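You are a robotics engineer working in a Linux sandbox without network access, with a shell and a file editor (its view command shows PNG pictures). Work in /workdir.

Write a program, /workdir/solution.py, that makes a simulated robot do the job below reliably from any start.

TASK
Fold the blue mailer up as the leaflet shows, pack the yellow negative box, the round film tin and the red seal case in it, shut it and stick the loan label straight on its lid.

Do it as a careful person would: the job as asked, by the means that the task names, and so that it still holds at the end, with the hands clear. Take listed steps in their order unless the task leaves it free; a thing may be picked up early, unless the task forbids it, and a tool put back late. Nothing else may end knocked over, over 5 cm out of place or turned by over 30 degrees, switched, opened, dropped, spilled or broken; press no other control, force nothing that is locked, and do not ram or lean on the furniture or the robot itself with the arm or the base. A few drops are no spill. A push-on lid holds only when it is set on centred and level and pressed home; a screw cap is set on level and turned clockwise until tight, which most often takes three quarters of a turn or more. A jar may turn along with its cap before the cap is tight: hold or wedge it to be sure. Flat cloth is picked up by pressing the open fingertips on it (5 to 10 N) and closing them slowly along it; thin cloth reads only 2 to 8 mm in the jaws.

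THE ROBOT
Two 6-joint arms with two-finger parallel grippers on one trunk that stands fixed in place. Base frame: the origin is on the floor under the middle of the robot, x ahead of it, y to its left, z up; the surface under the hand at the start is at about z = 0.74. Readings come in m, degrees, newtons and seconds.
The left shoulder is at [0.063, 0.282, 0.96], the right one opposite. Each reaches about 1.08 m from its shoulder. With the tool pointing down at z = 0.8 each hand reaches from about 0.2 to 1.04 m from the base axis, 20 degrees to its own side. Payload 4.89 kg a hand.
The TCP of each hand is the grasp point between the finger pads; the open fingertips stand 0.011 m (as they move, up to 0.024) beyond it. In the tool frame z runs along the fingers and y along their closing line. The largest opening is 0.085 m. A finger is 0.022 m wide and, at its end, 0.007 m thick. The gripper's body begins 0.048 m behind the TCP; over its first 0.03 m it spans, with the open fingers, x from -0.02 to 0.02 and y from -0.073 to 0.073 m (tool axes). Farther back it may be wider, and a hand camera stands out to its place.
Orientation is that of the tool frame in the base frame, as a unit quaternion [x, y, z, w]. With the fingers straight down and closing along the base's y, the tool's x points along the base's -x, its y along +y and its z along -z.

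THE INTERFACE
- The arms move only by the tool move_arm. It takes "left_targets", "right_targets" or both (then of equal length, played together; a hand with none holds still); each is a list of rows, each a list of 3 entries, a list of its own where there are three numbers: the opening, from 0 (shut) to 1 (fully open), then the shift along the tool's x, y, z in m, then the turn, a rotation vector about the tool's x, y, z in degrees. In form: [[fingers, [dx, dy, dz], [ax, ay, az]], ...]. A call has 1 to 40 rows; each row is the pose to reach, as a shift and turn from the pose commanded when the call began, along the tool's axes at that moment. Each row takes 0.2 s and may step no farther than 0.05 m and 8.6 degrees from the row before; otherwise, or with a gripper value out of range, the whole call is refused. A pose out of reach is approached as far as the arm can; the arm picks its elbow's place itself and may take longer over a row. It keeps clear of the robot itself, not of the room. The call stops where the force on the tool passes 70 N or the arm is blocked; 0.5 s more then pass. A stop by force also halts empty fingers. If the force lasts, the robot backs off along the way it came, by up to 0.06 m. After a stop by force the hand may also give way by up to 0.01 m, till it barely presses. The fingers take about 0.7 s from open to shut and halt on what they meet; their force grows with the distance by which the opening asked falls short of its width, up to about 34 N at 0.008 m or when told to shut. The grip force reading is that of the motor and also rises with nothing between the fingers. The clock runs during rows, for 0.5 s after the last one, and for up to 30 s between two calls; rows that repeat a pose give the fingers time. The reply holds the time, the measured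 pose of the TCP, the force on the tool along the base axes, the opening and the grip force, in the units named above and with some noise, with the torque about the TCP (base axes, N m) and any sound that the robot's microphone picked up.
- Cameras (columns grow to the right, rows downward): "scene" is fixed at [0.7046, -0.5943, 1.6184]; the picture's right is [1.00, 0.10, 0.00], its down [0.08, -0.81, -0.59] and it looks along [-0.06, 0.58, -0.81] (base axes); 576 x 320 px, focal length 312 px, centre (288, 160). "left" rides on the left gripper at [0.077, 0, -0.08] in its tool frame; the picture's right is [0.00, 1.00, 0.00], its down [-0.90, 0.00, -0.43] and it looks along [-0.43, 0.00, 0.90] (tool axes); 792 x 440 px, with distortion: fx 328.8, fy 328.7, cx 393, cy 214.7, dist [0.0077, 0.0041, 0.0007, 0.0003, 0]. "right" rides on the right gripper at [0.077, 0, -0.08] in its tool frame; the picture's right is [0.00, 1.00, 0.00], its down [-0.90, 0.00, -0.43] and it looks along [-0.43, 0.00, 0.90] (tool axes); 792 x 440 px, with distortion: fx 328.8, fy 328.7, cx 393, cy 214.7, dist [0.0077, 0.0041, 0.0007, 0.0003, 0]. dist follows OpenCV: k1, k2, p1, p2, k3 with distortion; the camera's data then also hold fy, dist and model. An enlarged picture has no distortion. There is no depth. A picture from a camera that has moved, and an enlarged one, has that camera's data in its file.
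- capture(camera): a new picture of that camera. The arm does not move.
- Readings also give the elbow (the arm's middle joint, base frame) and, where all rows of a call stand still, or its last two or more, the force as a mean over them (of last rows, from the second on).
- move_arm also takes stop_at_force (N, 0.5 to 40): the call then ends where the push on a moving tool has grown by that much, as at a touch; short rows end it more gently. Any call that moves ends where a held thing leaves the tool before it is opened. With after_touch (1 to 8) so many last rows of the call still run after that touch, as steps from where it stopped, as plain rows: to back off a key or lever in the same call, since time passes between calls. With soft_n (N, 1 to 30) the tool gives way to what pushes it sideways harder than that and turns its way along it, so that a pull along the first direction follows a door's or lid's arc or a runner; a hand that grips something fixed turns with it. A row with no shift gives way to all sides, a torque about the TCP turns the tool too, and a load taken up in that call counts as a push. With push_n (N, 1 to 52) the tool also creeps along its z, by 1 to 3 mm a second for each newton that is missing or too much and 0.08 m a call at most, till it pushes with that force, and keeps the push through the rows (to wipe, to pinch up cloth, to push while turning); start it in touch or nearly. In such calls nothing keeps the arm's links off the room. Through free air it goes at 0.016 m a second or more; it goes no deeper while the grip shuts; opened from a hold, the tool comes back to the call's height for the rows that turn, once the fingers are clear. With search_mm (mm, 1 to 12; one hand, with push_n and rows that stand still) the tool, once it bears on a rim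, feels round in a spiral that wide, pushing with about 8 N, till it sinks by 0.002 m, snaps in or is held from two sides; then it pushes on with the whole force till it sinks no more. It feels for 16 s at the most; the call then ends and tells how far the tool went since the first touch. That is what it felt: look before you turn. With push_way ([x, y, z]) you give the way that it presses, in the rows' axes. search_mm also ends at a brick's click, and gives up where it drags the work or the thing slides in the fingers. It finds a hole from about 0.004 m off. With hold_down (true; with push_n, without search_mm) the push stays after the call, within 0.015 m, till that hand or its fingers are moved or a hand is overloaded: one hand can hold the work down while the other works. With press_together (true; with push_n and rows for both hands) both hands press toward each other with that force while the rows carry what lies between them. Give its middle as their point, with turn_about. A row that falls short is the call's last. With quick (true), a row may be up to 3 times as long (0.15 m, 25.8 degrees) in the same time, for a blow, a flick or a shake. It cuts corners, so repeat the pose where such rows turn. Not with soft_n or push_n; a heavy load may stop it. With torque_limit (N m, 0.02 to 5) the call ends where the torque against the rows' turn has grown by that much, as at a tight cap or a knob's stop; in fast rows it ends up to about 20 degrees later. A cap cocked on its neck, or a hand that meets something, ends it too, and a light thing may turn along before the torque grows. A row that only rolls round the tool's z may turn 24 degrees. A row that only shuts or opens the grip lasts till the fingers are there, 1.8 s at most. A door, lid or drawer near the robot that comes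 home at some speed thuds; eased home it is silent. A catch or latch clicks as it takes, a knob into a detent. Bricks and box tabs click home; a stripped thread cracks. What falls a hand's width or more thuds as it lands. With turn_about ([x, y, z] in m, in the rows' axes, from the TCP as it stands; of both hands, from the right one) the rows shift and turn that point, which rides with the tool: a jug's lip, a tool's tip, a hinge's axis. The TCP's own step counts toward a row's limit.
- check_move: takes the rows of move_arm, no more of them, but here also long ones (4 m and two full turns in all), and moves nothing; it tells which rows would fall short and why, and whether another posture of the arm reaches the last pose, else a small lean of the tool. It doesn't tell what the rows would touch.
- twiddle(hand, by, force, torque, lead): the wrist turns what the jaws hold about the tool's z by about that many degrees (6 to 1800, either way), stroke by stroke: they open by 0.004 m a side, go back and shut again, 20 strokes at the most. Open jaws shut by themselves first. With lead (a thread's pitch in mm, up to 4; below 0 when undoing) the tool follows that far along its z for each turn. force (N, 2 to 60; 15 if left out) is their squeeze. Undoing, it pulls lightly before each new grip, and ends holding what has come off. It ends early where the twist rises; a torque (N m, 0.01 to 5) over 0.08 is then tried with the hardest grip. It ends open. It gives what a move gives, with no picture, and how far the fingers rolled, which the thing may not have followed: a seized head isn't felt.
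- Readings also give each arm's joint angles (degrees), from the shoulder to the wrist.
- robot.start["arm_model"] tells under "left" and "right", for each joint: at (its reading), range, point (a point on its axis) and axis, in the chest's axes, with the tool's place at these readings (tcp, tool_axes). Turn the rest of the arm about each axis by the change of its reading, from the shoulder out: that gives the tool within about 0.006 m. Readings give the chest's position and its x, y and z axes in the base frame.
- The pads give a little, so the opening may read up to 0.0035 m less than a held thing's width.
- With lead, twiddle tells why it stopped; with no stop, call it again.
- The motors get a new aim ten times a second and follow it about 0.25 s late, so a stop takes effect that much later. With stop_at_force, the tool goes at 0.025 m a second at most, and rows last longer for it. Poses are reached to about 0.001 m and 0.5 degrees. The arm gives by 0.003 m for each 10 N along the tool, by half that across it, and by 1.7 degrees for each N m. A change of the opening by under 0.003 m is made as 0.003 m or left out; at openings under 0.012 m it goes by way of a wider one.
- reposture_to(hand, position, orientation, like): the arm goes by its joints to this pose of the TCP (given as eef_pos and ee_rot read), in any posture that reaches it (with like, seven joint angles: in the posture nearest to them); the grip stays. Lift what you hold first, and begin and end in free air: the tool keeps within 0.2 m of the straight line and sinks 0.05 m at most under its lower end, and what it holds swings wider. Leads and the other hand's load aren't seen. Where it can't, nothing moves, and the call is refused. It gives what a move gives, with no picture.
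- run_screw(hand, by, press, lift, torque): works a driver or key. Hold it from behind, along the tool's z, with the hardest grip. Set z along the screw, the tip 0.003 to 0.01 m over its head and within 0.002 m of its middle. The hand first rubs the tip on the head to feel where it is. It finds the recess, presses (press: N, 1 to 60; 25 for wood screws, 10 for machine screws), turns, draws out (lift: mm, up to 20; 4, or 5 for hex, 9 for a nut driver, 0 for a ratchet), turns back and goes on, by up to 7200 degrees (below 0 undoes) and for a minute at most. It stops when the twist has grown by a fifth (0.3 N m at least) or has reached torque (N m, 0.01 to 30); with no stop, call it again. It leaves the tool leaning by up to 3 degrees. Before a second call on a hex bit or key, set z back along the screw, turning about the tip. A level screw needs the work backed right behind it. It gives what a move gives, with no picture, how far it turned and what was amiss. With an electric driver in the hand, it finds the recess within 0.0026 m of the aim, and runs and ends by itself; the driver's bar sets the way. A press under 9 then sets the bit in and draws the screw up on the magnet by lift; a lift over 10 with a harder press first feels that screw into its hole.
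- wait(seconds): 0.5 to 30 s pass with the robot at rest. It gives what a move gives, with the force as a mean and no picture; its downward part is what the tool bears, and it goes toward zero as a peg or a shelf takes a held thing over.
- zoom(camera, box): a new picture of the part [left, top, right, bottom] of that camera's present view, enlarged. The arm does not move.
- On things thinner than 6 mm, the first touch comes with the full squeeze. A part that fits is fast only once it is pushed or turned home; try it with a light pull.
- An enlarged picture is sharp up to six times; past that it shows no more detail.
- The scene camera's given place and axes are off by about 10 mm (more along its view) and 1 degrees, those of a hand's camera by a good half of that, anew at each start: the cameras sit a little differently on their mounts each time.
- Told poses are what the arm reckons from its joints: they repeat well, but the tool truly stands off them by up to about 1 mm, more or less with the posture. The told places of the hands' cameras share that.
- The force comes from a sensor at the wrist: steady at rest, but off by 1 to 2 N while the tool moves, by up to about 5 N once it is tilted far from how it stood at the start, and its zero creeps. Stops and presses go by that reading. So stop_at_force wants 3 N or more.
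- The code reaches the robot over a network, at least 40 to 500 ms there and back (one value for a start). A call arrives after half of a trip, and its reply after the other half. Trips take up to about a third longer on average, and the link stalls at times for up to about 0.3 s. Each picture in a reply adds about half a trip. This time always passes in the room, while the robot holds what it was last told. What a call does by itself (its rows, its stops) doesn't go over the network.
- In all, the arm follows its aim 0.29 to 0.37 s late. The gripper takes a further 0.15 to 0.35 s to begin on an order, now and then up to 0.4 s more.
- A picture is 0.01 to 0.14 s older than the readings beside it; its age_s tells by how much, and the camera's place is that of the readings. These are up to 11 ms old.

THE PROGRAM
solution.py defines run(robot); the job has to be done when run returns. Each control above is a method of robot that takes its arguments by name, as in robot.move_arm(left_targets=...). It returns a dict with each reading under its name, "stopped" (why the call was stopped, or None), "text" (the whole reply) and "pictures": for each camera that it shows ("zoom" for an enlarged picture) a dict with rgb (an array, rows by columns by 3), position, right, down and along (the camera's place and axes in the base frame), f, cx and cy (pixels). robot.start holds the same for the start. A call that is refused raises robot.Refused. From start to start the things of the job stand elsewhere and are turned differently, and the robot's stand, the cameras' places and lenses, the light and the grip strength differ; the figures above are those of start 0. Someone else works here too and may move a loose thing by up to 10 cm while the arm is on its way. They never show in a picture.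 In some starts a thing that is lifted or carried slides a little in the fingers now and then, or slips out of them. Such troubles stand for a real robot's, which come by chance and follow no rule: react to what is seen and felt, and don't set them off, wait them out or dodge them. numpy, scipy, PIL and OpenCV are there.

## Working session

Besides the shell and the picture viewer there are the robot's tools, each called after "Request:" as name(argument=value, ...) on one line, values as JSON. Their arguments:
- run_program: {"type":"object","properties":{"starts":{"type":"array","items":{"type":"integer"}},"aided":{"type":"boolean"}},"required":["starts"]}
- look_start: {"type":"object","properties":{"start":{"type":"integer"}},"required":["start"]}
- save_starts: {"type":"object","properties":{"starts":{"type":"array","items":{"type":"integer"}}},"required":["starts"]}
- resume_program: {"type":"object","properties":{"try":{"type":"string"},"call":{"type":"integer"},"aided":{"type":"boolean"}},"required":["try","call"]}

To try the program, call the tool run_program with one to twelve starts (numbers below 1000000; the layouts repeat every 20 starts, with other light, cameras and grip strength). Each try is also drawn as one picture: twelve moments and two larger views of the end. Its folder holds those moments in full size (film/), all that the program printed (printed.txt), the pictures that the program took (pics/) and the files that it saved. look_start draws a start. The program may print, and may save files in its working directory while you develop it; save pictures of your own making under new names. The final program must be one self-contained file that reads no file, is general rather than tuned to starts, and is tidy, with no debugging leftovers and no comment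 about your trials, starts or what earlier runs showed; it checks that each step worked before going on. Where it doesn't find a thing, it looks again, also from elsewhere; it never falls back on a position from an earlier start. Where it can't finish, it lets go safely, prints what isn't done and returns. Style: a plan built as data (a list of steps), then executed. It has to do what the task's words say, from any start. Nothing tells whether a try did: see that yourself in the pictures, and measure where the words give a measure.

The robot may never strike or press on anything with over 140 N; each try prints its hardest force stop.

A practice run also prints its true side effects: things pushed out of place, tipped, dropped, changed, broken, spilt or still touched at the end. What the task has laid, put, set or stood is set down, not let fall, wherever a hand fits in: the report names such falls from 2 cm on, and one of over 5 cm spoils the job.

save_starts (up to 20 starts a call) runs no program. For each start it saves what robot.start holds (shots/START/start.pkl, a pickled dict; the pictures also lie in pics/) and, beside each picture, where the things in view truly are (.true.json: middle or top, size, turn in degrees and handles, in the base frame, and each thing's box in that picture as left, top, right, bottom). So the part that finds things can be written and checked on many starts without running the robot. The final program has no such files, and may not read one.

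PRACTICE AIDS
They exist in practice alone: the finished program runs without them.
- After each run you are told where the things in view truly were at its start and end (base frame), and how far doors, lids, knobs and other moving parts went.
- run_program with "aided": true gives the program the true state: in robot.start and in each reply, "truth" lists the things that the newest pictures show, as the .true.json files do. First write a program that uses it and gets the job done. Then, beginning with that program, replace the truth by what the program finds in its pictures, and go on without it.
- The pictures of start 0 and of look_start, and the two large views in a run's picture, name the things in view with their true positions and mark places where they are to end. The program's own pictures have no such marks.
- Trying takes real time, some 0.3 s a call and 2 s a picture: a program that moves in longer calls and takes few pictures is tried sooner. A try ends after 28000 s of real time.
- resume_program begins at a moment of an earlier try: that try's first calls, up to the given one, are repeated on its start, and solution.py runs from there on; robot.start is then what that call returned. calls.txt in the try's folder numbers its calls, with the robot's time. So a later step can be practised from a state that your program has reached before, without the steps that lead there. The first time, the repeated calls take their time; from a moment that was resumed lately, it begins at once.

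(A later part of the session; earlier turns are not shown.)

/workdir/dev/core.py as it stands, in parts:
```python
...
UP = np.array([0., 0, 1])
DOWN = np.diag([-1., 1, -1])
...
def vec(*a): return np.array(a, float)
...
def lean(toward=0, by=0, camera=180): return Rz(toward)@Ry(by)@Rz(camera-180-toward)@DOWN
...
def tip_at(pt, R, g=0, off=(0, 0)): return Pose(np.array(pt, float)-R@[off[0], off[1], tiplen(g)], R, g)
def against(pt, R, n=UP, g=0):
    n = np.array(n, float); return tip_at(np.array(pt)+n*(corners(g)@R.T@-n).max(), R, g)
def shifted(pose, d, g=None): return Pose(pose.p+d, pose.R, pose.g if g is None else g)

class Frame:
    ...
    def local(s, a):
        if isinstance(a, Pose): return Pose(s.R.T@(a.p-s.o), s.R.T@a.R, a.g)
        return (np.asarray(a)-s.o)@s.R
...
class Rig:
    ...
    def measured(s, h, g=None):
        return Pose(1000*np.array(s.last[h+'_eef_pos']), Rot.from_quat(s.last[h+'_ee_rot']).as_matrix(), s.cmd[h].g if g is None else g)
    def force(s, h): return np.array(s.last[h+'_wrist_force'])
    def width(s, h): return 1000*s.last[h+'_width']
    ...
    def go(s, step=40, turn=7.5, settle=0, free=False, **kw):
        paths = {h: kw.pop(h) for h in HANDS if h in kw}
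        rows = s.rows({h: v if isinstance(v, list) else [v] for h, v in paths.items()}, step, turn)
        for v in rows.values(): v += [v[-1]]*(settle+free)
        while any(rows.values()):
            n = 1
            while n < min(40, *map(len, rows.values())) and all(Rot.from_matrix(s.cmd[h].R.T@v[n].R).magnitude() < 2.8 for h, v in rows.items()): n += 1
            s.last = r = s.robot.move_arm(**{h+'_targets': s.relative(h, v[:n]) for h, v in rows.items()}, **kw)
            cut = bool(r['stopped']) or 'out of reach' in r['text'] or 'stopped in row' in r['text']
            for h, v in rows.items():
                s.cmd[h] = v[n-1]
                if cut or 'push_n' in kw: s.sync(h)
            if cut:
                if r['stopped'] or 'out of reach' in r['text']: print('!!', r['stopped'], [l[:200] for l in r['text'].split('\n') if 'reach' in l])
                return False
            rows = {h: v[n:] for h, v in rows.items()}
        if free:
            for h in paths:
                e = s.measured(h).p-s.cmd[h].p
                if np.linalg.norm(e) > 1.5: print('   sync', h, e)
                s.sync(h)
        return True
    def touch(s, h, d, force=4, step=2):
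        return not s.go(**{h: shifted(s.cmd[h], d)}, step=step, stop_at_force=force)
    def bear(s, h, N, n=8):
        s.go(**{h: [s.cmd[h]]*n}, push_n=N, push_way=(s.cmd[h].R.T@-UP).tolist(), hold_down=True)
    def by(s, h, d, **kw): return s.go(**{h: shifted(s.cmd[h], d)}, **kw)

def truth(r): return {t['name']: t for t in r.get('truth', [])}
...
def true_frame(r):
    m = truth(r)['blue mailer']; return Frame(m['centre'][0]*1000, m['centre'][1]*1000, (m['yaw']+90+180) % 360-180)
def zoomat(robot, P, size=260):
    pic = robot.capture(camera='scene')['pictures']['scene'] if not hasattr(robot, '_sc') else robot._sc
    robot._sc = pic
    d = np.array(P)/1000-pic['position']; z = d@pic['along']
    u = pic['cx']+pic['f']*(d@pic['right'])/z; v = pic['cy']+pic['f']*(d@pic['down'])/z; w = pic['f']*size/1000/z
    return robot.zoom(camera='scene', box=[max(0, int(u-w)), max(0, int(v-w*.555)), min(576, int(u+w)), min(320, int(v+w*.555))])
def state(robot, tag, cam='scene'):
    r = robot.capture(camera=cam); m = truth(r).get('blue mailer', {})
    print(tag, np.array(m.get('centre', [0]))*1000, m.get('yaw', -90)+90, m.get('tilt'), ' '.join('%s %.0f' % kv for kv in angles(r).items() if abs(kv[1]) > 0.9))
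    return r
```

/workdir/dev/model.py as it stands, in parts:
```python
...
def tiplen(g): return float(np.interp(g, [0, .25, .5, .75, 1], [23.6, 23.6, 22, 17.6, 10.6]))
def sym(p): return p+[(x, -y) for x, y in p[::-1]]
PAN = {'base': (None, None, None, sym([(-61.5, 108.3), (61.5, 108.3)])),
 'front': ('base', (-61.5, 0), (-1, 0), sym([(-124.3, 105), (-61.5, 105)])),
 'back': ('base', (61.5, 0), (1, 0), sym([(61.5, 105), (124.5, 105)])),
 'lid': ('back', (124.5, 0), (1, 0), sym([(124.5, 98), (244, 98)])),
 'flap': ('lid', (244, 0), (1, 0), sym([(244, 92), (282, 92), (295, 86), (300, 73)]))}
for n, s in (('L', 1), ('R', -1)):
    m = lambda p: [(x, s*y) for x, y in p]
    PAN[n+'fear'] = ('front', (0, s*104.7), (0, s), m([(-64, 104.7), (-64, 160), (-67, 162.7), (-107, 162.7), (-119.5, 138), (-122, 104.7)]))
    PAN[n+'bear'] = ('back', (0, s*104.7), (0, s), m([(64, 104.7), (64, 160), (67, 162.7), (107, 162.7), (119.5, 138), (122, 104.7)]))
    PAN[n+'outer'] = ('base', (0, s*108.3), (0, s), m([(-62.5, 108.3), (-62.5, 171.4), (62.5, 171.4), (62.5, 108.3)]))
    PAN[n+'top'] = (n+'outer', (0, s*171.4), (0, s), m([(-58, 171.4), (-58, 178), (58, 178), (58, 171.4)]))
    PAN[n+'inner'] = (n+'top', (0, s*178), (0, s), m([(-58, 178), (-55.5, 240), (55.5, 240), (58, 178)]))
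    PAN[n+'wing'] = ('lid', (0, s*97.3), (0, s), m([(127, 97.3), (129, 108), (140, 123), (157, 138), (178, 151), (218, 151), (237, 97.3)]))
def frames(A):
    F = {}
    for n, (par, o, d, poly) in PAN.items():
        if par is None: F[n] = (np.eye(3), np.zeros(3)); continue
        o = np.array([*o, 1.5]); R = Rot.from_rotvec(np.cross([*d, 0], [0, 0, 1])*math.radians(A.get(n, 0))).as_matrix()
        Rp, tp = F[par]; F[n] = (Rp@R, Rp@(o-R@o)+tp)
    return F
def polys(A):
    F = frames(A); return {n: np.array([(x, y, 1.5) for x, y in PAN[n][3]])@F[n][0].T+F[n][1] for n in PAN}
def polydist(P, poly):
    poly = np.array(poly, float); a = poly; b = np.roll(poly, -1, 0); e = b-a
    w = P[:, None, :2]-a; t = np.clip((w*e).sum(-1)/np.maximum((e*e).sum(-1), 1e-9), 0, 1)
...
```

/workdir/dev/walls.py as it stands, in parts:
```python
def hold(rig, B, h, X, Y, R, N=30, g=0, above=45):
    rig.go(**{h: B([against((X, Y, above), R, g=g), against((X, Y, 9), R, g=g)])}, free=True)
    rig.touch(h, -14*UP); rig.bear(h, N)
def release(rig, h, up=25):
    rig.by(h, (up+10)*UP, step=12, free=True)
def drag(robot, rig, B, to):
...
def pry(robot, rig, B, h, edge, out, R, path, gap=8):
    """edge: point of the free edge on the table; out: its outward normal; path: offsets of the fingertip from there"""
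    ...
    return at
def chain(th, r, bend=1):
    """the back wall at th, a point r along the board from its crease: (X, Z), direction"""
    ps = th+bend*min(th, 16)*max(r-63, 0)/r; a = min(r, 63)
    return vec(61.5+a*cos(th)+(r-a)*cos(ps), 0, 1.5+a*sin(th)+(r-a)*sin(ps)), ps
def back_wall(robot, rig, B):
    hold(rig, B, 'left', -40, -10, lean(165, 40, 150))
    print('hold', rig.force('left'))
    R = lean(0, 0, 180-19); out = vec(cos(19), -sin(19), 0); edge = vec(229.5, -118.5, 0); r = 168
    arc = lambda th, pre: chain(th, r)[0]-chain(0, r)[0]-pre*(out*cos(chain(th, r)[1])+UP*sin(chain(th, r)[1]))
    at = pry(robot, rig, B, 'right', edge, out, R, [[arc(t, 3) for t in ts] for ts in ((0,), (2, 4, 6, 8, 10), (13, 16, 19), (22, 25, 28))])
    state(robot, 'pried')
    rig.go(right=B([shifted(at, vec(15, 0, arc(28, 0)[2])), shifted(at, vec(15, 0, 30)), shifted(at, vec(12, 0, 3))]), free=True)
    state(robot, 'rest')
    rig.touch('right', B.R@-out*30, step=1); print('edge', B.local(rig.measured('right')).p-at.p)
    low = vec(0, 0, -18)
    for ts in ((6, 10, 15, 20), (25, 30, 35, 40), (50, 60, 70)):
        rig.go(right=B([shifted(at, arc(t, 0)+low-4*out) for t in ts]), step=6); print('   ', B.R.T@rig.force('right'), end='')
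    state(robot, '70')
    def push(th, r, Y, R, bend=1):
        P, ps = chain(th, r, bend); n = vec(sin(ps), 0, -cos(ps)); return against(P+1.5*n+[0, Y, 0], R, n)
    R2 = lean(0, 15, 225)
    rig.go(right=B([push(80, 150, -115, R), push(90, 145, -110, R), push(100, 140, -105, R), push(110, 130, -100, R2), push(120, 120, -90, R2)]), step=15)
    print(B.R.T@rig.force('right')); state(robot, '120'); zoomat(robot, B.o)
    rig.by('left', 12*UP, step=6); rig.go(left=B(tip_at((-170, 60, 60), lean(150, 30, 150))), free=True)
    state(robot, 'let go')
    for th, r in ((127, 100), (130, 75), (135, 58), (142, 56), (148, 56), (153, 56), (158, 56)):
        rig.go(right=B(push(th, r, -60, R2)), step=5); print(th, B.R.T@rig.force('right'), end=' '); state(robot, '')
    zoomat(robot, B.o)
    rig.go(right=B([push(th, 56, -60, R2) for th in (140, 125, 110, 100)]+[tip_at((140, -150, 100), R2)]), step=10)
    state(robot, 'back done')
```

Request:
run_program(starts=[6], aided=true)

```text
start 6: the program ran to its end; ended at 77 s after 51 calls; force stops 0; side effects: none; picture: runs/011_start6/film.png
truly, at the start (base frame, m): blue mailer middle [0.654, -0.052, 0.741], turned -94.0 degrees; yellow negative box middle [0.72, 0.295, 0.753], turned -90.0 degrees; blue mailer inside top [0.658, -0.052, 0.743], turned -94.0 degrees; round film tin middle [0.639, 0.295, 0.753], turned -90.0 degrees; red seal case middle [0.558, 0.295, 0.753], turned -90.0 degrees; loan label middle [0.679, -0.428, 0.815], turned -93.0 degrees; blue mailer right outer wall middle [0.645, -0.191, 0.741], turned to 0.0 degrees (shut 90.0, open 0.0); blue mailer right wall top middle [0.642, -0.226, 0.741], turned to 0.0 degrees (shut 90.0, open 0.0); blue mailer right back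 ear middle [0.737, -0.19, 0.741], turned to 0.0 degrees (shut 90.0, open 0.0); blue mailer right inner wall middle [0.64, -0.26, 0.741], turned to 0.0 degrees (shut 90.0, open 0.0); blue mailer right front ear middle [0.554, -0.178, 0.741], turned to -0.0 degrees (shut 90.0, open 0.0); pine loan tray middle [0.64, 0.295, 0.745], turned -90.0 degrees; blue mailer back wall middle [0.747, -0.058, 0.741], turned to 0.0 degrees (shut 90.0, open 0.0); blue mailer front wall middle [0.561, -0.046, 0.741], turned to 0.0 degrees (shut 90.0, open 0.0); blue mailer right lid wing middle [0.831, -0.184, 0.741], turned to 0.0 degrees (shut 90.0, open 0.0); blue mailer lid middle [0.838, -0.064, 0.741], turned to 0.0 degrees (shut 90.0, open 0.0)
truly, at the end (base frame, m): blue mailer middle [0.611, -0.048, 0.742], turned -92.0 degrees; yellow negative box middle [0.72, 0.295, 0.753], turned -90.0 degrees; blue mailer inside top [0.615, -0.048, 0.743], turned -92.0 degrees; round film tin middle [0.639, 0.295, 0.753], turned -90.0 degrees; red seal case middle [0.558, 0.295, 0.753], turned -90.0 degrees; loan label middle [0.679, -0.428, 0.815], turned -93.0 degrees; blue mailer right lid wing middle [0.78, -0.169, 0.792], turned to 35.2 degrees (shut 90.0, open 0.0); blue mailer front wall middle [0.518, -0.045, 0.742], turned to 0.4 degrees (shut 90.0, open 0.0); blue mailer left front ear middle [0.523, 0.087, 0.742], turned to -0.0 degrees (shut 90.0, open 0.0); blue mailer right back ear middle [0.698, -0.183, 0.747], turned to 0.0 degrees (shut 90.0, open 0.0); blue mailer lid middle [0.789, -0.053, 0.779], turned to 14.4 degrees (shut 90.0, open 0.0); blue mailer tuck flap middle [0.868, -0.055, 0.816], turned to -0.9 degrees (shut 90.0, open 0.0); blue mailer right outer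 wall middle [0.607, -0.188, 0.742], turned to 0.0 degrees (shut 90.0, open 0.0); blue mailer back wall middle [0.704, -0.05, 0.747], turned to 10.9 degrees (shut 90.0, open 0.0); blue mailer right wall top middle [0.606, -0.222, 0.742], turned to -0.0 degrees (shut 90.0, open 0.0); blue mailer left outer wall middle [0.615, 0.092, 0.742], turned to 0.0 degrees (shut 90.0, open 0.0)
truly, parts that move: blue mailer right outer wall turns from 90 (shut) to 0 (open) degrees: 0 at the start, 0 to 0.1 on the way, 0 at the end; blue mailer right wall top turns from 90 (shut) to 0 (open) degrees: 0 at the start, 0 to 0 on the way, -0 at the end; blue mailer right back ear turns from 90 (shut) to 0 (open) degrees: 0 at the start, 0 to 0 on the way, 0 at the end; blue mailer right inner wall turns from 90 (shut) to 0 (open) degrees: 0 at the start, 0 to 0 on the way, -0 at the end; blue mailer right front ear turns from 90 (shut) to 0 (open) degrees: -0 at the start, -0 to -0 on the way, -0 at the end; blue mailer back wall turns from 90 (shut) to 0 (open) degrees: 0 at the start, 0 to 38.8 on the way, 10.9 at the end; blue mailer front wall turns from 90 (shut) to 0 (open) degrees: 0 at the start, 0 to 0.4 on the way, 0.4 at the end; blue mailer right lid wing turns from 90 (shut) to 0 (open) degrees: 0 at the start, 0 to 62.2 on the way, 35.2 at the end
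!! stopped in row 7 (left hand): the force on the tool changed by as much as was asked; the commanded pose now lies on the row's line, as far along as the tool got []
!! stopped in row 7 (right hand): the force on the tool changed by as much as was asked; the commanded pose now lies on the row's line, as far along as the tool got []
drag F [-0.6  0.3  5.2] [-2.6  0.8  7.9]
drag F [2.9 0.  4.5] [ 1.7 -0.2  7.4]
dragged [617. -50. 742.] 0.0 0 
!! stopped in row 7 (left hand): the force on the tool changed by as much as was asked; the commanded pose now lies on the row's line, as far along as the tool got []
hold [-2.4  4.2 30.1]
!! stopped in row 6 (right hand): the force on the tool changed by as much as was asked; the commanded pose now lies on the row's line, as far along as the tool got []
!! stopped in row 11 (right hand): the force on the tool changed by as much as was asked; the commanded pose now lies on the row's line, as far along as the tool got []
pry True True z -9.237055564881302e-14 edge err [-0.7 -0.2  0.3] F [ 1.7 -0.5 -1. ]
    [ 7.2 -1.8 -0.9]    [ 6.6 -3.2 -1.2]    [ 6.5 -2.  -0.4]    [ 4.5 -1.8 -0.3]
pried [617. -50. 741.] -1.0 0 back 19 lid 20 Rlidwing 9
rest [617. -50. 741.] -1.0 0 back 2 lid 4
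!! stopped in row 15 (right hand): the force on the tool changed by as much as was asked; the commanded pose now lies on the row's line, as far along as the tool got []
edge [1.  4.2 3.3]
    [11.4 -2.7  3.6]    [ 4.3 -2.3  0.1]    [ 1.8 -2.1 -0.2]70 [616. -51. 742.] -1.0 0 back 39 lid 43 Rlidwing 62 tuckflap -3
[-1.3  0.2 -0.1]
120 [616. -51. 741.] -1.0 0 back 10 Rlidwing 35
   sync left [  2.2   0.5 -13.4]
let go [611. -48. 742.] -2.0 0 back 11 Rlidwing 35
127 [-1.8 -0.4  0.4]  [611. -48. 742.] -2.0 0 back 11 lid 14 Rlidwing 35
130 [-2.1  0.4  0.4]  [611. -48. 742.] -2.0 0 back 11 lid 14 Rlidwing 35
135 [-1.3 -0.1  0.2]  [611. -48. 742.] -2.0 0 back 11 lid 14 Rlidwing 35
142 [-1.4  0.2  0.1]  [611. -48. 742.] -2.0 0 back 11 lid 14 Rlidwing 35
148 [-1.4  0.4  0.1]  [611. -48. 742.] -2.0 0 back 11 lid 14 Rlidwing 35
153 [-1.5  0.1 -0.1]  [611. -48. 742.] -2.0 0 back 11 lid 14 Rlidwing 35
158 [-0.8 -0.1 -0.1]  [611. -48. 742.] -2.0 0 back 11 lid 14 Rlidwing 35
back done [611. -48. 742.] -2.0 0 back 11 lid 14 Rlidwing 35
```

```bash
cd /workdir; cat runs/009_start19/printed.txt | cut -c1-220; echo; cat runs/008_start6/printed.txt | cut -c1-200 | head -40
```

```text
[-0.3 -0.5  2.8]
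[-3.3 -1.8  6.6]
[1.1 1.6 5.8]
dragged [0.621, 0.069, 0.741] -92.0 0 {}
hold left [-4.6  0.6 19.5]
0 0 [-4.8 -1.7 12.5] M 0.785
6 3.1 [-2.2 -0.7 15.8] M 0.983
12 8.2 [-3.3 -0.6 14.8] M 0.891
18 10.1 [ 1.6 -2.1 19. ] M 1.192
24 27.4 [-19.1   0.1   2.8] M -0.396
30 33.9 [-21.1  -1.    2.8] M -0.592
36 39.8 [-21.9  -2.2   3.4] M -0.718
42 45.8 [-23.3  -2.5   2.9] M -0.923
50 54.2 [-23.2  -2.4   3.7] M -1.047
60 64.3 [-23.5  -0.9   3.8] M -1.225
rest 30.9
-75 [23.7  2.4 -4.6] 71.6 36.1
-63 [23.9  1.7 -2.3] 88.6 44.9
-50 [22.   1.5 -2.1] 102.8 53.0
-40 [22.5  1.  -1.5] 114.0 60.2
-30 [24.2  1.9  0.1] 124.2 67.1
-22 [24.4  1.5  0.2] 130.4 72.4
-15 [25.7  0.2  9. ] 141.4 78.6
-10 [27.6  0.3 19.1] 151.5 84.5
84.5
84.5

hold left [-7.7  1.5 30.4]
R edge [-141.9   30.3    0.3] [ 1.2 -0.4  1.9] [-7.3  1.4 30.3]
0 [-138.7   29.9    0.3] [-1.3 -0.4  2. ] [-7.3  1.4 30.3] -0.0
1 [-138.7   30.3    0.4] [-0.6  0.4  0.3] [-7.3  1.2 30.6] -0.0
2 [-138.    29.6    1.3] [-0.7  0.2  0.1] [-7.1  1.2 30.2] -0.0
3 [-138.    30.3    2.4] [-0.8  0.2 -0.1] [-6.6  1.2 30. ] -0.0
4 [-138.    29.7    3.2] [-0.7  0.2  0. ] [-6.9  1.  30.2] -0.0
6 [-137.6   30.1    5.5] [-0.1 -0.2 -0.4] [-6.7  1.1 30.2] -0.0
R edge [-135.8   30.     0.1] [-1.9 -0.1  1.3] [-6.5  1.  30.2]
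0 [-134.9   29.9    0.3] [-9.2 -0.3  1.6] [-3.9  1.2 29.3] 0.0
1 [-134.9   29.9    0.3] [-9.  -0.1  1.5] [-4.2  0.6 29.2] 0.0
2 [-134.5   29.5    0.8] [-8.3 -0.9 -0.1] [-2.6  1.2 29. ] 0.6
3 [-134.4   29.6    1.9] [-7.9 -0.8 -0.2] [-2.3  1.1 29.1] 1.6
4 [-134.2   29.4    3.4] [-7.   1.9 -1.3] [-2.3  0.9 28.9] 2.9
6 [-134.1   29.4    4.4] [-8.  -0.5 -1.2] [-2.   1.2 29. ] 3.9
9 [-133.8   29.6    7.3] [-8.4 -0.8 -1.6] [-1.9  0.9 29.1] 6.5
12 [-133.3   29.6   10.2] [-8.6 -0.7 -2.1] [-1.7  1.  29.2] 9.0
16 [-132.7   29.7   13.6] [-9.9  0.6 -2.4] [-1.6  0.8 29. ] 12.1
20 [-127.9   30.    19.6] [-0.5 -0.1 -0.3] [-1.4  0.8 28.8] 0.0
```

View /workdir/runs/011_start6/film.png

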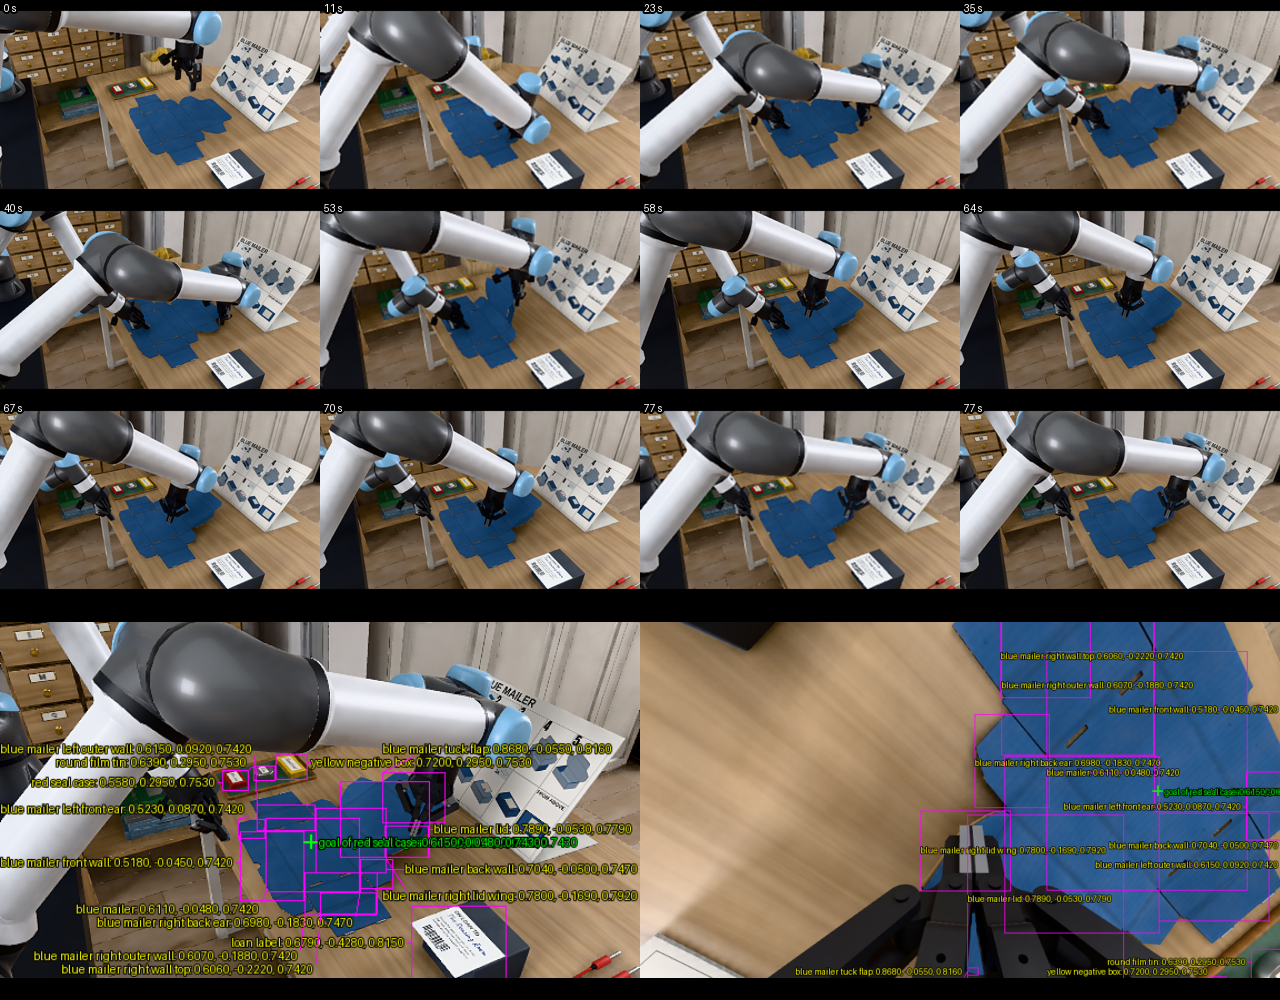

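```bash
cd /workdir; python3 - <<'E'
s=open('dev/core.py').read()
s=s.replace("if r['stopped'] or 'out of reach' in r['text']: print","if 'as much as was asked' not in str(r['stopped']): print")
s=s.replace("""hold_down=True)
""","""hold_down=True)
        s.cmd[h] = shifted(s.cmd[h], -UP*N/2.3)
""")
s+='''
def sym(p): return p+[(x, -y) for x, y in p[::-1]]
PANELS = {'base': (None, None, None, sym([(-61.5, 108.3), (61.5, 108.3)])),
 'front': ('base', (-61.5, 0), (-1, 0), sym([(-124.3, 105), (-61.5, 105)])),
 'back': ('base', (61.5, 0), (1, 0), sym([(61.5, 105), (124.5, 105)])),
 'lid': ('back', (124.5, 0), (1, 0), sym([(124.5, 98), (244, 98)])),
 'flap': ('lid', (244, 0), (1, 0), sym([(244, 92), (282, 92), (295, 86), (300, 73)]))}
for n, s in (('L', 1), ('R', -1)):
    m = lambda p: [(x, s*y) for x, y in p]
    PANELS[n+'fear'] = ('front', (0, s*104.7), (0, s), m([(-64, 104.7), (-64, 160), (-67, 162.7), (-107, 162.7), (-119.5, 138), (-122, 104.7)]))
    PANELS[n+'bear'] = ('back', (0, s*104.7), (0, s), m([(64, 104.7), (64, 160), (67, 162.7), (107, 162.7), (119.5, 138), (122, 104.7)]))
    PANELS[n+'outer'] = ('base', (0, s*108.3), (0, s), m([(-62.5, 108.3), (-62.5, 171.4), (62.5, 171.4), (62.5, 108.3)]))
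    PANELS[n+'top'] = (n+'outer', (0, s*171.4), (0, s), m([(-58, 171.4), (-58, 178), (58, 178), (58, 171.4)]))
    PANELS[n+'inner'] = (n+'top', (0, s*178), (0, s), m([(-58, 178), (-55.5, 240), (55.5, 240), (58, 178)]))
    PANELS[n+'wing'] = ('lid', (0, s*97.3), (0, s), m([(127, 97.3), (129, 108), (140, 123), (157, 138), (178, 151), (218, 151), (237, 97.3)]))
def hinged(name, A):
    parent, o, d, _ = PANELS[name]
    if parent is None: return np.eye(3), np.zeros(3)
    o = vec(*o, 1.5); R = Rot.from_rotvec(np.cross([*d, 0], UP)*math.radians(A.get(name, 0))).as_matrix()
    Rp, tp = hinged(parent, A); return Rp@R, Rp@(o-R@o)+tp
def spot(name, X, Y, Z=0, **A):
    R, t = hinged(name, A); return R@[X, Y, Z]+t, -R[:, 2]
def push(name, X, Y, R, g=0, **A):
    P, n = spot(name, X, Y, **A); return against(P, R, n, g)
'''
open('dev/core.py','w').write(s)
s=open('dev/walls.py').read()
s=s[:s.index('def chain')].replace("(up+10)*UP","(up+13)*UP")+'''
def back_wall(robot, rig, B):
    hold(rig, B, 'left', -40, 15, lean(170, 32, 90))
    print('hold', rig.force('left'))
    Y = -55; R = DOWN; out = vec(1, 0, 0); edge = vec(300, Y, 0)
    def arc(t, pre):
        P, n = spot('flap', 300-pre, Y, back=t, lid=1.05*t, flap=.3*t); return P-edge
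    at = pry(robot, rig, B, 'right', edge, out, R, [[arc(t, 1.5) for t in ts] for ts in ((0,), (1, 2, 4, 6), (8, 10, 12), (14, 16, 18), (20, 22, 24))])
    state(robot, 'pried')
    rig.go(right=B([shifted(at, arc(24, 0)+[30, 0, 0]), shifted(at, vec(15, 0, 90)), shifted(at, vec(12, 0, 3))]), free=True)
    state(robot, 'rest')
    rig.touch('right', B.R@-out*30, step=1); print('edge', B.local(rig.measured('right')).p-at.p)
    low = vec(0, 0, -25)
    for ts in ((4, 6, 8, 10), (13, 16, 19, 22), (26, 30, 34, 38)):
        rig.go(right=B([shifted(at, arc(t, 0)+low-3*out) for t in ts]), step=6); print('   ', B.R.T@rig.force('right'), end='')
        state(robot, ts[-1])
    for th, ph, fl, r, by in ((48, 42, 8, 215, 0), (58, 42, 0, 170, 5), (70, 38, 0, 140, 10), (82, 32, 0, 110, 15), (92, 25, 0, 80, 20), (100, 20, 0, 52, 25), (115, 0, 0, 50, 25), (130, 0, 0, 48, 25), (140, 0, 0, 48, 25), (148, 0, 0, 48, 25), (154, 0, 0, 48, 25), (160, 0, 0, 48, 25)):
        rig.go(right=B(push('flap' if r > 182 else 'lid' if r > 63 else 'back', 61.5+r, Y, lean(0, by), back=th, lid=ph, flap=fl)), step=10, settle=1)
        print(th, B.R.T@rig.force('right'), end=' '); state(robot, '')
        if th in (100, 154): zoomat(robot, B.o+[0, 0, 80])
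    rig.go(right=B([push('back', 110, Y, lean(0, 25), back=th) for th in (140, 120, 100)]+[tip_at((130, -100, 80), lean(0, 15)), tip_at((150, -220, 120), DOWN)]), step=10)
    state(robot, 'back done')
'''
open('dev/walls.py','w').write(s)
E
cat dev/core.py dev/walls.py - > solution.py <<'E'
def run(robot):
    rig = Rig(robot); B = true_frame(robot.start)
    drag(robot, rig, B, Frame(570, -50, 0))
    B = true_frame(state(robot, 'dragged'))
    rig.go(left=B(tip_at((-20, 40, 100), lean(170, 20, 120))), right=B(tip_at((200, -130, 80), DOWN)))
    back_wall(robot, rig, B)
E
```

```text
(no output)
```

Request:
run_program(starts=[6], aided=true)

```text
start 6: the program ran to its end; ended at 92 s after 59 calls; force stops 0; side effects: loan box is still touched; picture: runs/012_start6/film.png
truly, at the start (base frame, m): blue mailer middle [0.654, -0.052, 0.741], turned -94.0 degrees; yellow negative box middle [0.72, 0.295, 0.753], turned -90.0 degrees; blue mailer inside top [0.658, -0.052, 0.743], turned -94.0 degrees; round film tin middle [0.639, 0.295, 0.753], turned -90.0 degrees; red seal case middle [0.558, 0.295, 0.753], turned -90.0 degrees; loan label middle [0.679, -0.428, 0.815], turned -93.0 degrees; blue mailer right outer wall middle [0.645, -0.191, 0.741], turned to 0.0 degrees (shut 90.0, open 0.0); blue mailer right wall top middle [0.642, -0.226, 0.741], turned to 0.0 degrees (shut 90.0, open 0.0); blue mailer right back ear middle [0.737, -0.19, 0.741], turned to 0.0 degrees (shut 90.0, open 0.0); blue mailer right inner wall middle [0.64, -0.26, 0.741], turned to 0.0 degrees (shut 90.0, open 0.0); blue mailer right front ear middle [0.554, -0.178, 0.741], turned to -0.0 degrees (shut 90.0, open 0.0); pine loan tray middle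 [0.64, 0.295, 0.745], turned -90.0 degrees; blue mailer back wall middle [0.747, -0.058, 0.741], turned to 0.0 degrees (shut 90.0, open 0.0); blue mailer front wall middle [0.561, -0.046, 0.741], turned to 0.0 degrees (shut 90.0, open 0.0); blue mailer right lid wing middle [0.831, -0.184, 0.741], turned to 0.0 degrees (shut 90.0, open 0.0); blue mailer lid middle [0.838, -0.064, 0.741], turned to 0.0 degrees (shut 90.0, open 0.0)
truly, at the end (base frame, m): blue mailer middle [0.583, -0.05, 0.741], turned -91.0 degrees; yellow negative box middle [0.72, 0.295, 0.753], turned -90.0 degrees; blue mailer inside top [0.587, -0.05, 0.743], turned -91.0 degrees; round film tin middle [0.639, 0.295, 0.753], turned -90.0 degrees; red seal case middle [0.558, 0.295, 0.753], turned -90.0 degrees; loan label middle [0.679, -0.428, 0.815], turned -93.0 degrees; blue mailer front wall middle [0.49, -0.048, 0.742], turned to 0.6 degrees (shut 90.0, open 0.0); blue mailer left front ear middle [0.493, 0.084, 0.742], turned to 0.0 degrees (shut 90.0, open 0.0); blue mailer left outer wall middle [0.585, 0.09, 0.742], turned to 0.1 degrees (shut 90.0, open 0.0); blue mailer back wall middle [0.676, -0.052, 0.741], turned to -0.0 degrees (shut 90.0, open 0.0); blue mailer right lid wing middle [0.758, -0.174, 0.77], turned to -0.1 degrees (shut 90.0, open 0.0); blue mailer right front ear middle [0.488, -0.181, 0.742], turned to 0.0 degrees (shut 90.0, open 0.0); blue mailer right outer wall middle [0.58, -0.19, 0.742], turned to 0.1 degrees (shut 90.0, open 0.0); blue mailer left wall top middle [0.586, 0.125, 0.742], turned to -0.0 degrees (shut 90.0, open 0.0); blue mailer right back ear middle [0.672, -0.184, 0.742], turned to 0.0 degrees (shut 90.0, open 0.0); blue mailer left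 back ear middle [0.677, 0.081, 0.742], turned to 1.0 degrees (shut 90.0, open 0.0)
truly, parts that move: blue mailer right outer wall turns from 90 (shut) to 0 (open) degrees: 0 at the start, 0 to 0.2 on the way, 0.1 at the end; blue mailer right wall top turns from 90 (shut) to 0 (open) degrees: 0 at the start, 0 to 0 on the way, -0 at the end; blue mailer right back ear turns from 90 (shut) to 0 (open) degrees: 0 at the start, 0 to 0 on the way, 0 at the end; blue mailer right inner wall turns from 90 (shut) to 0 (open) degrees: 0 at the start, 0 to 0 on the way, -0 at the end; blue mailer right front ear turns from 90 (shut) to 0 (open) degrees: -0 at the start, -0 to -0 on the way, 0 at the end; blue mailer back wall turns from 90 (shut) to 0 (open) degrees: 0 at the start, 0 to 13.4 on the way, -0 at the end; blue mailer front wall turns from 90 (shut) to 0 (open) degrees: 0 at the start, 0 to 0.6 on the way, 0.6 at the end; blue mailer right lid wing turns from 90 (shut) to 0 (open) degrees: 0 at the start, -0.1 to 0 on the way, -0.1 at the end
drag F [-0.8  0.3  4.7] [-2.4  0.6  8.1]
drag F [2.9 0.2 5.4] [1.5 0.  6.6]
dragged [583. -49. 742.] 0.0 0 
hold [-3.5  3.8 29.8]
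pry True True z -9.237055564881302e-14 edge err [ 0.1 -0.3  0.8] F [ 2.1 -0.3 -0.3]
    [ 5.  -0.8  0.4]    [ 4.2 -0.4 -0.4]    [ 4.5 -1.  -0.6]    [-0.3  0.1 -1.1]    [-0.3  0.4 -0.7]
pried [583. -50. 741.] -1.0 0 Lbackear 1 lid 1 tuckflap 1
rest [583. -50. 741.] -1.0 0 lid 1 tuckflap 1
edge [-0.2  0.7  2.8]
    [15.8 -1.4  3.2]10 [582. -50. 741.] -1.0 0 back 1 lid 14 tuckflap 8
    [ 5.  -2.6  3.4]22 [582. -50. 741.] -1.0 0 lid 46 tuckflap 8
    [ 1.2  0.5 -0.5]38 [582. -50. 741.] -1.0 0 back 13 lid 70 tuckflap 5
48 [ 0.1 -0.1 -0.2]  [582. -50. 741.] -1.0 0 Lbackear 1
58 [-0.6  0.2  0.3]  [582. -50. 741.] -1.0 0 Lbackear 1 lid 28
70 [-0.8 -0.3  0. ]  [582. -50. 741.] -1.0 0 lid 28
82 [-1.6  0.2  0.5]  [582. -50. 741.] -1.0 0 lid 28
92 [-2.   0.1  0.1]  [582. -50. 741.] -1.0 0 lid 28
100 [-2.2  0.5 -0.5]  [582. -50. 741.] -1.0 0 lid 28
115 [-2.2  0.1 -0.1]  [582. -50. 741.] -1.0 0 lid 28
130 [-1.7  0.3  0.2]  [582. -50. 741.] -1.0 0 lid 28
140 [-2.1 -0.2  0.2]  [582. -50. 741.] -1.0 0 lid 28
148 [-1.5  0.4 -0.2]  [582. -50. 741.] -1.0 0 lid 28
154 [-1.8 -0.1 -0.3]  [582. -50. 741.] -1.0 0 lid 28
160 [-1.7  0.2 -0.1]  [583. -50. 741.] -1.0 0 lid 28
back done [583. -50. 741.] -1.0 0 Lbackear 1
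```

```bash
cd /workdir; python3 - <<'E'
s=open('dev/walls.py').read()
s=s[:s.index('def back_wall')]+'''
def back_wall(robot, rig, B):
    hold(rig, B, 'left', -40, 15, lean(170, 32, 90))
    print('hold', rig.force('left'))
    Y = -55; R = DOWN; out = vec(1, 0, 0); edge = vec(300, Y, 0)
    def arc(pre=0, **A): return spot('flap', 300-pre, Y, **A)[0]-edge
    at = pry(robot, rig, B, 'right', edge, out, R, [[arc(3, back=.15*t, lid=t, flap=.2*t) for t in ts] for ts in ((0,), (1, 2, 4, 6), (9, 12, 15), (18, 21, 24, 27), (30, 33, 36, 39))])
    state(robot, 'pried')
    rig.go(right=B([shifted(at, arc(back=6, lid=39, flap=8)+[30, 0, 0]), shifted(at, vec(15, 0, 90)), shifted(at, vec(12, 0, 15))]), free=True)
    state(robot, 'rest')
    rig.touch('right', B.R@-out*35, step=1.5); print('edge', B.local(rig.measured('right')).p-at.p)
    low = vec(0, 0, -25)
    for th, ph in ((4, 18), (8, 22), (14, 28), (20, 34), (27, 38), (34, 41), (41, 45)):
        rig.go(right=B(shifted(at, arc(back=th, lid=ph, flap=6)+low)), step=6); print(th, ph, B.R.T@rig.force('right'), end='')
        state(robot, '')
    for th, ph, fl, r, by in ((48, 45, 8, 215, 0), (58, 42, 0, 170, 5), (70, 38, 0, 140, 10), (82, 32, 0, 110, 15), (92, 25, 0, 80, 20), (100, 20, 0, 52, 25), (115, 0, 0, 50, 25), (130, 0, 0, 48, 25), (140, 0, 0, 48, 25), (148, 0, 0, 48, 25), (154, 0, 0, 48, 25), (160, 0, 0, 48, 25)):
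        rig.go(right=B(push('flap' if r > 182 else 'lid' if r > 63 else 'back', 61.5+r, Y, lean(0, by), back=th, lid=ph, flap=fl)), step=10, settle=1)
        print(th, B.R.T@rig.force('right'), end=' '); state(robot, '')
        if th in (100, 154): zoomat(robot, B.o+[0, 0, 80])
    rig.go(right=B([push('back', 110, Y, lean(0, 25), back=th) for th in (140, 120, 100)]+[tip_at((130, -100, 80), lean(0, 15)), tip_at((150, -220, 120), DOWN)]), step=10)
    state(robot, 'back done')
'''
open('dev/walls.py','w').write(s)
E
cat dev/core.py dev/walls.py - > solution.py <<'E'
def run(robot):
    rig = Rig(robot); B = true_frame(robot.start)
    drag(robot, rig, B, Frame(570, -50, 0))
    B = true_frame(state(robot, 'dragged'))
    rig.go(left=B(tip_at((-20, 40, 100), lean(170, 20, 120))), right=B(tip_at((200, -130, 80), DOWN)))
    back_wall(robot, rig, B)
E
```

```text
(no output)
```

Request:
run_program(starts=[6], aided=true)

```text
start 6: the program ran to its end; ended at 91 s after 67 calls; force stops 0; side effects: loan box is still touched; picture: runs/013_start6/film.png
truly, at the start (base frame, m): blue mailer middle [0.654, -0.052, 0.741], turned -94.0 degrees; yellow negative box middle [0.72, 0.295, 0.753], turned -90.0 degrees; blue mailer inside top [0.658, -0.052, 0.743], turned -94.0 degrees; round film tin middle [0.639, 0.295, 0.753], turned -90.0 degrees; red seal case middle [0.558, 0.295, 0.753], turned -90.0 degrees; loan label middle [0.679, -0.428, 0.815], turned -93.0 degrees; blue mailer right outer wall middle [0.645, -0.191, 0.741], turned to 0.0 degrees (shut 90.0, open 0.0); blue mailer right wall top middle [0.642, -0.226, 0.741], turned to 0.0 degrees (shut 90.0, open 0.0); blue mailer right back ear middle [0.737, -0.19, 0.741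], turned to 0.0 degrees (shut 90.0, open 0.0); blue mailer right inner wall middle [0.64, -0.26, 0.741], turned to 0.0 degrees (shut 90.0, open 0.0); blue mailer right front ear middle [0.554, -0.178, 0.741], turned to -0.0 degrees (shut 90.0, open 0.0); pine loan tray middle [0.64, 0.295, 0.745], turned -90.0 degrees; blue mailer back wall middle [0.747, -0.058, 0.741], turned to 0.0 degrees (shut 90.0, open 0.0); blue mailer front wall middle [0.561, -0.046, 0.741], turned to 0.0 degrees (shut 90.0, open 0.0); blue mailer right lid wing middle [0.831, -0.184, 0.741], turned to 0.0 degrees (shut 90.0, open 0.0); blue mailer lid middle [0.838, -0.064, 0.741], turned to 0.0 degrees (shut 90.0, open 0.0)
truly, at the end (base frame, m): blue mailer middle [0.583, -0.05, 0.741], turned -91.0 degrees; yellow negative box middle [0.72, 0.295, 0.753], turned -90.0 degrees; blue mailer inside top [0.587, -0.05, 0.743], turned -91.0 degrees; round film tin middle [0.639, 0.295, 0.753], turned -90.0 degrees; red seal case middle [0.558, 0.295, 0.753], turned -90.0 degrees; loan label middle [0.679, -0.428, 0.815], turned -93.0 degrees; blue mailer front wall middle [0.49, -0.049, 0.742], turned to 0.1 degrees (shut 90.0, open 0.0); blue mailer left front ear middle [0.492, 0.083, 0.742], turned to 0.0 degrees (shut 90.0, open 0.0); blue mailer left outer wall middle [0.584, 0.09, 0.742], turned to 0.0 degrees (shut 90.0, open 0.0); blue mailer right lid wing middle [0.758, -0.172, 0.774], turned to 0.0 degrees (shut 90.0, open 0.0); blue mailer back wall middle [0.676, -0.051, 0.741], turned to -0.0 degrees (shut 90.0, open 0.0); blue mailer right front ear middle [0.49, -0.181, 0.742], turned to 0.0 degrees (shut 90.0, open 0.0); blue mailer right outer wall middle [0.581, -0.19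, 0.742], turned to 0.0 degrees (shut 90.0, open 0.0); blue mailer left wall top middle [0.584, 0.125, 0.742], turned to -0.0 degrees (shut 90.0, open 0.0); blue mailer right back ear middle [0.673, -0.183, 0.742], turned to 0.0 degrees (shut 90.0, open 0.0); blue mailer left back ear middle [0.676, 0.081, 0.742], turned to 0.0 degrees (shut 90.0, open 0.0)
truly, parts that move: blue mailer right outer wall turns from 90 (shut) to 0 (open) degrees: 0 at the start, 0 to 0 on the way, 0 at the end; blue mailer right wall top turns from 90 (shut) to 0 (open) degrees: 0 at the start, 0 to 0 on the way, -0 at the end; blue mailer right back ear turns from 90 (shut) to 0 (open) degrees: 0 at the start, 0 to 0 on the way, 0 at the end; blue mailer right inner wall turns from 90 (shut) to 0 (open) degrees: 0 at the start, 0 to 0 on the way, 0 at the end; blue mailer right front ear turns from 90 (shut) to 0 (open) degrees: -0 at the start, -0 to -0 on the way, 0 at the end; blue mailer back wall turns from 90 (shut) to 0 (open) degrees: 0 at the start, 0 to 13.8 on the way, -0 at the end; blue mailer front wall turns from 90 (shut) to 0 (open) degrees: 0 at the start, 0 to 0.2 on the way, 0.1 at the end; blue mailer right lid wing turns from 90 (shut) to 0 (open) degrees: 0 at the start, 0 to 0 on the way, 0 at the end
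drag F [-0.3  0.4  5. ] [-2.6  0.6  7.8]
drag F [2.6 0.1 4.8] [ 1.7 -0.3  7.3]
dragged [582. -49. 742.] 0.0 0 
hold [-3.4  3.6 29.6]
pry True True z -9.237055564881302e-14 edge err [ 0.4 -0.4 -0. ] F [2.  0.2 0.4]
    [10.4 -0.1 -0.6]    [ 7.1 -0.8 -0.2]    [ 8.9 -0.5  0.8]    [ 8.1 -1.8  2.1]    [ 5.2 -0.8  2. ]
pried [582. -50. 741.] -1.0 0 back 5 lid 40 tuckflap 7
rest [582. -50. 741.] -1.0 0 lid 10
edge [-2.8  0.5 16.3]
4 18 [7.4 0.7 2.4] [582. -50. 741.] -1.0 0 lid 22
8 22 [ 4.5 -0.2  1.4] [582. -50. 741.] -1.0 0 lid 29 tuckflap 2
14 28 [ 3.7 -0.6  1.1] [582. -50. 741.] -1.0 0 back 5 lid 38 tuckflap 4
20 34 [ 2.   0.1 -0.2] [582. -50. 741.] -1.0 0 back 11 lid 44 tuckflap 4
27 38 [ 1.7  0.5 -0.1] [582. -50. 741.] -1.0 0 back 14 lid 53 tuckflap 4
34 41 [ 1.2  0.3 -0.7] [582. -50. 742.] -1.0 0 back 13 lid 65 tuckflap 4
41 45 [ 1.1 -0.1  0. ] [582. -50. 741.] -1.0 0 back 13 lid 78 tuckflap 4
48 [ 0.2  0.  -0.1]  [582. -50. 741.] -1.0 0 
58 [-0.9 -0.1  0.4]  [582. -50. 741.] -1.0 0 lid 32
70 [-1.   0.2  0. ]  [582. -50. 741.] -1.0 0 lid 32
82 [-1.4  0.   0.4]  [582. -50. 741.] -1.0 0 lid 32
92 [-2.   0.3 -0.2]  [582. -50. 741.] -1.0 0 lid 32
100 [-2.5 -0.3  0.1]  [583. -50. 741.] -1.0 0 lid 32
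115 [-1.9  0.1 -0.3]  [583. -50. 741.] -1.0 0 lid 32
130 [-2.   0.3 -0.2]  [583. -50. 741.] -1.0 0 lid 32
140 [-2.2  0.4 -0.2]  [583. -50. 741.] -1.0 0 lid 32
148 [-2.   0.5  0. ]  [583. -50. 741.] -1.0 0 lid 32
154 [-1.6  0.2 -0.1]  [583. -50. 741.] -1.0 0 lid 32
160 [-1.6  0.4  0.2]  [583. -50. 741.] -1.0 0 lid 32
back done [583. -50. 741.] -1.0 0
```

```bash
cd /workdir
python3 - <<'E'
s=open('dev/walls.py').read()
s=s[:s.index('def pry')]+'''
def pry(robot, rig, B, h, at_edge, out, path, gap=8):
    """at_edge: pose with the finger on the table against the free edge; out: its outward normal; path: offsets from there"""
    rig.go(**{h: B([shifted(at_edge, out*gap+40*UP), shifted(at_edge, out*gap+6*UP)])}, free=True)
    t = rig.touch(h, -11*UP); z = B.local(rig.measured(h)).p[2]
    rig.by(h, 0.5*UP+(rig.measured(h).p-rig.cmd[h].p), settle=1); f0 = rig.force(h)
    t2 = rig.touch(h, B.R@-out*(gap+8), step=1)
    at = B.local(rig.measured(h)); print('pry', t, t2, 'z', round(z-at_edge.p[2], 1), 'edge err', at.p-at_edge.p, 'F', B.R.T@(rig.force(h)-f0))
    for part in path:
        rig.go(**{h: B([shifted(at, d) for d in part])}, step=3); print('   ', B.R.T@(rig.force(h)-f0), end='')
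    print()
    return at
def back_wall(robot, rig, B):
    hold(rig, B, 'left', -40, 0, lean(170, 32, 90))
    print('hold', rig.force('left'))
    Y = -40; R = lean(0, 4, 270); out = vec(1, 0, 0); edge = vec(300, Y, 0); off = (0, 42.6*np.sign(R[0, 1]))
    def arc(pre=0, **A): return spot('flap', 300-pre, Y, **A)[0]-edge
    at = pry(robot, rig, B, 'right', tip_at(edge, R, 1, off), out, [[arc(7, flap=t) for t in ts] for ts in ((0,), (2, 4, 6), (9, 12, 15), (18, 21, 24, 27), (30, 33, 36, 39))])
    state(robot, 'pried')
    rig.go(right=B([shifted(at, arc(flap=39)+[14, 0, 0]), shifted(at, vec(8, 0, 25)), shifted(at, vec(8, 0, 0.5))]), free=True)
    state(robot, 'rest')
    rig.touch('right', B.R@-out*20, step=1.5); print('edge', B.local(rig.measured('right')).p-at.p)
    for ts in ((12, 18, 24), (30, 37, 45), (55, 65, 75), (82, 90)):
        rig.go(right=B([shifted(at, arc(flap=t)-[3*(t < 70), 0, 10+max(0, t-45)*.4]) for t in ts]), step=6); print(ts, B.R.T@rig.force('right'), end='')
        state(robot, '')
    def holding(th, by, g=0, pull=0):
        P, _ = spot('lid', 244+pull, Y, 1.5, back=th); R = lean(180, by, 270)
        return tip_at(P-26*R[:, 2], R, g)
    rig.go(right=B([shifted(holding(0, 0, g), vec(1.5-42.5*g, 0, 0)) for g in (.8, .6, .4, .2)]+[holding(0, 0)]), step=5, settle=4)
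    print('pinch', rig.width('right'), rig.last['right_grasp_force'], B.R.T@rig.force('right')); state(robot, ''); zoomat(robot, B.o+[100, 0, 50])
    for th in (10, 20, 35, 50, 65, 80, 95, 105, 115):
        rig.go(right=B(holding(th, max(0, th-60)*.55)), step=12); print(th, B.R.T@rig.force('right'), end=''); state(robot, '')
    zoomat(robot, B.o+[0, 0, 100])
    rig.go(right=B([holding(th, max(0, th-60)*.55) for th in (100, 85, 70, 55)]), step=20)
    rig.go(right=B(holding(55, 0, .7)), settle=3); rig.by('right', 50*UP, free=True)
    state(robot, 'rest')
    rig.go(right=B([tip_at((215, Y, 230), lean(0, 0, 225)), tip_at((225, Y, 220), DOWN), tip_at((215, Y, 150), DOWN)]))
    for th, r, by in ((60, 185, 5), (75, 175, 15), (90, 160, 25), (97, 120, 30), (102, 80, 30), (105, 52, 30), (115, 50, 30), (130, 48, 30), (140, 48, 25), (148, 48, 25), (154, 48, 25), (160, 48, 25)):
        rig.go(right=B(push('back', 61.5+r, Y-15, lean(0, by), back=th)), step=10, settle=1)
        print(th, B.R.T@rig.force('right'), end=' '); state(robot, '')
        if th in (105, 154): zoomat(robot, B.o+[0, 0, 80])
    rig.go(right=B([push('back', 110, Y, lean(0, 30), back=th) for th in (140, 120, 100)]+[tip_at((130, -100, 80), lean(0, 15)), tip_at((150, -220, 120), DOWN)]), step=10)
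    state(robot, 'back done')
'''
open('dev/walls.py','w').write(s)
E
cat dev/core.py dev/walls.py - > solution.py <<'E'
def run(robot):
    rig = Rig(robot); B = true_frame(robot.start)
    drag(robot, rig, B, Frame(590, -50, 0))
    B = true_frame(state(robot, 'dragged'))
    rig.go(left=B(tip_at((-20, 40, 100), lean(170, 20, 120))), right=B(tip_at((200, -100, 80), lean(0, 0, 270), 1)))
    back_wall(robot, rig, B)
E
```

```text
(no output)
```

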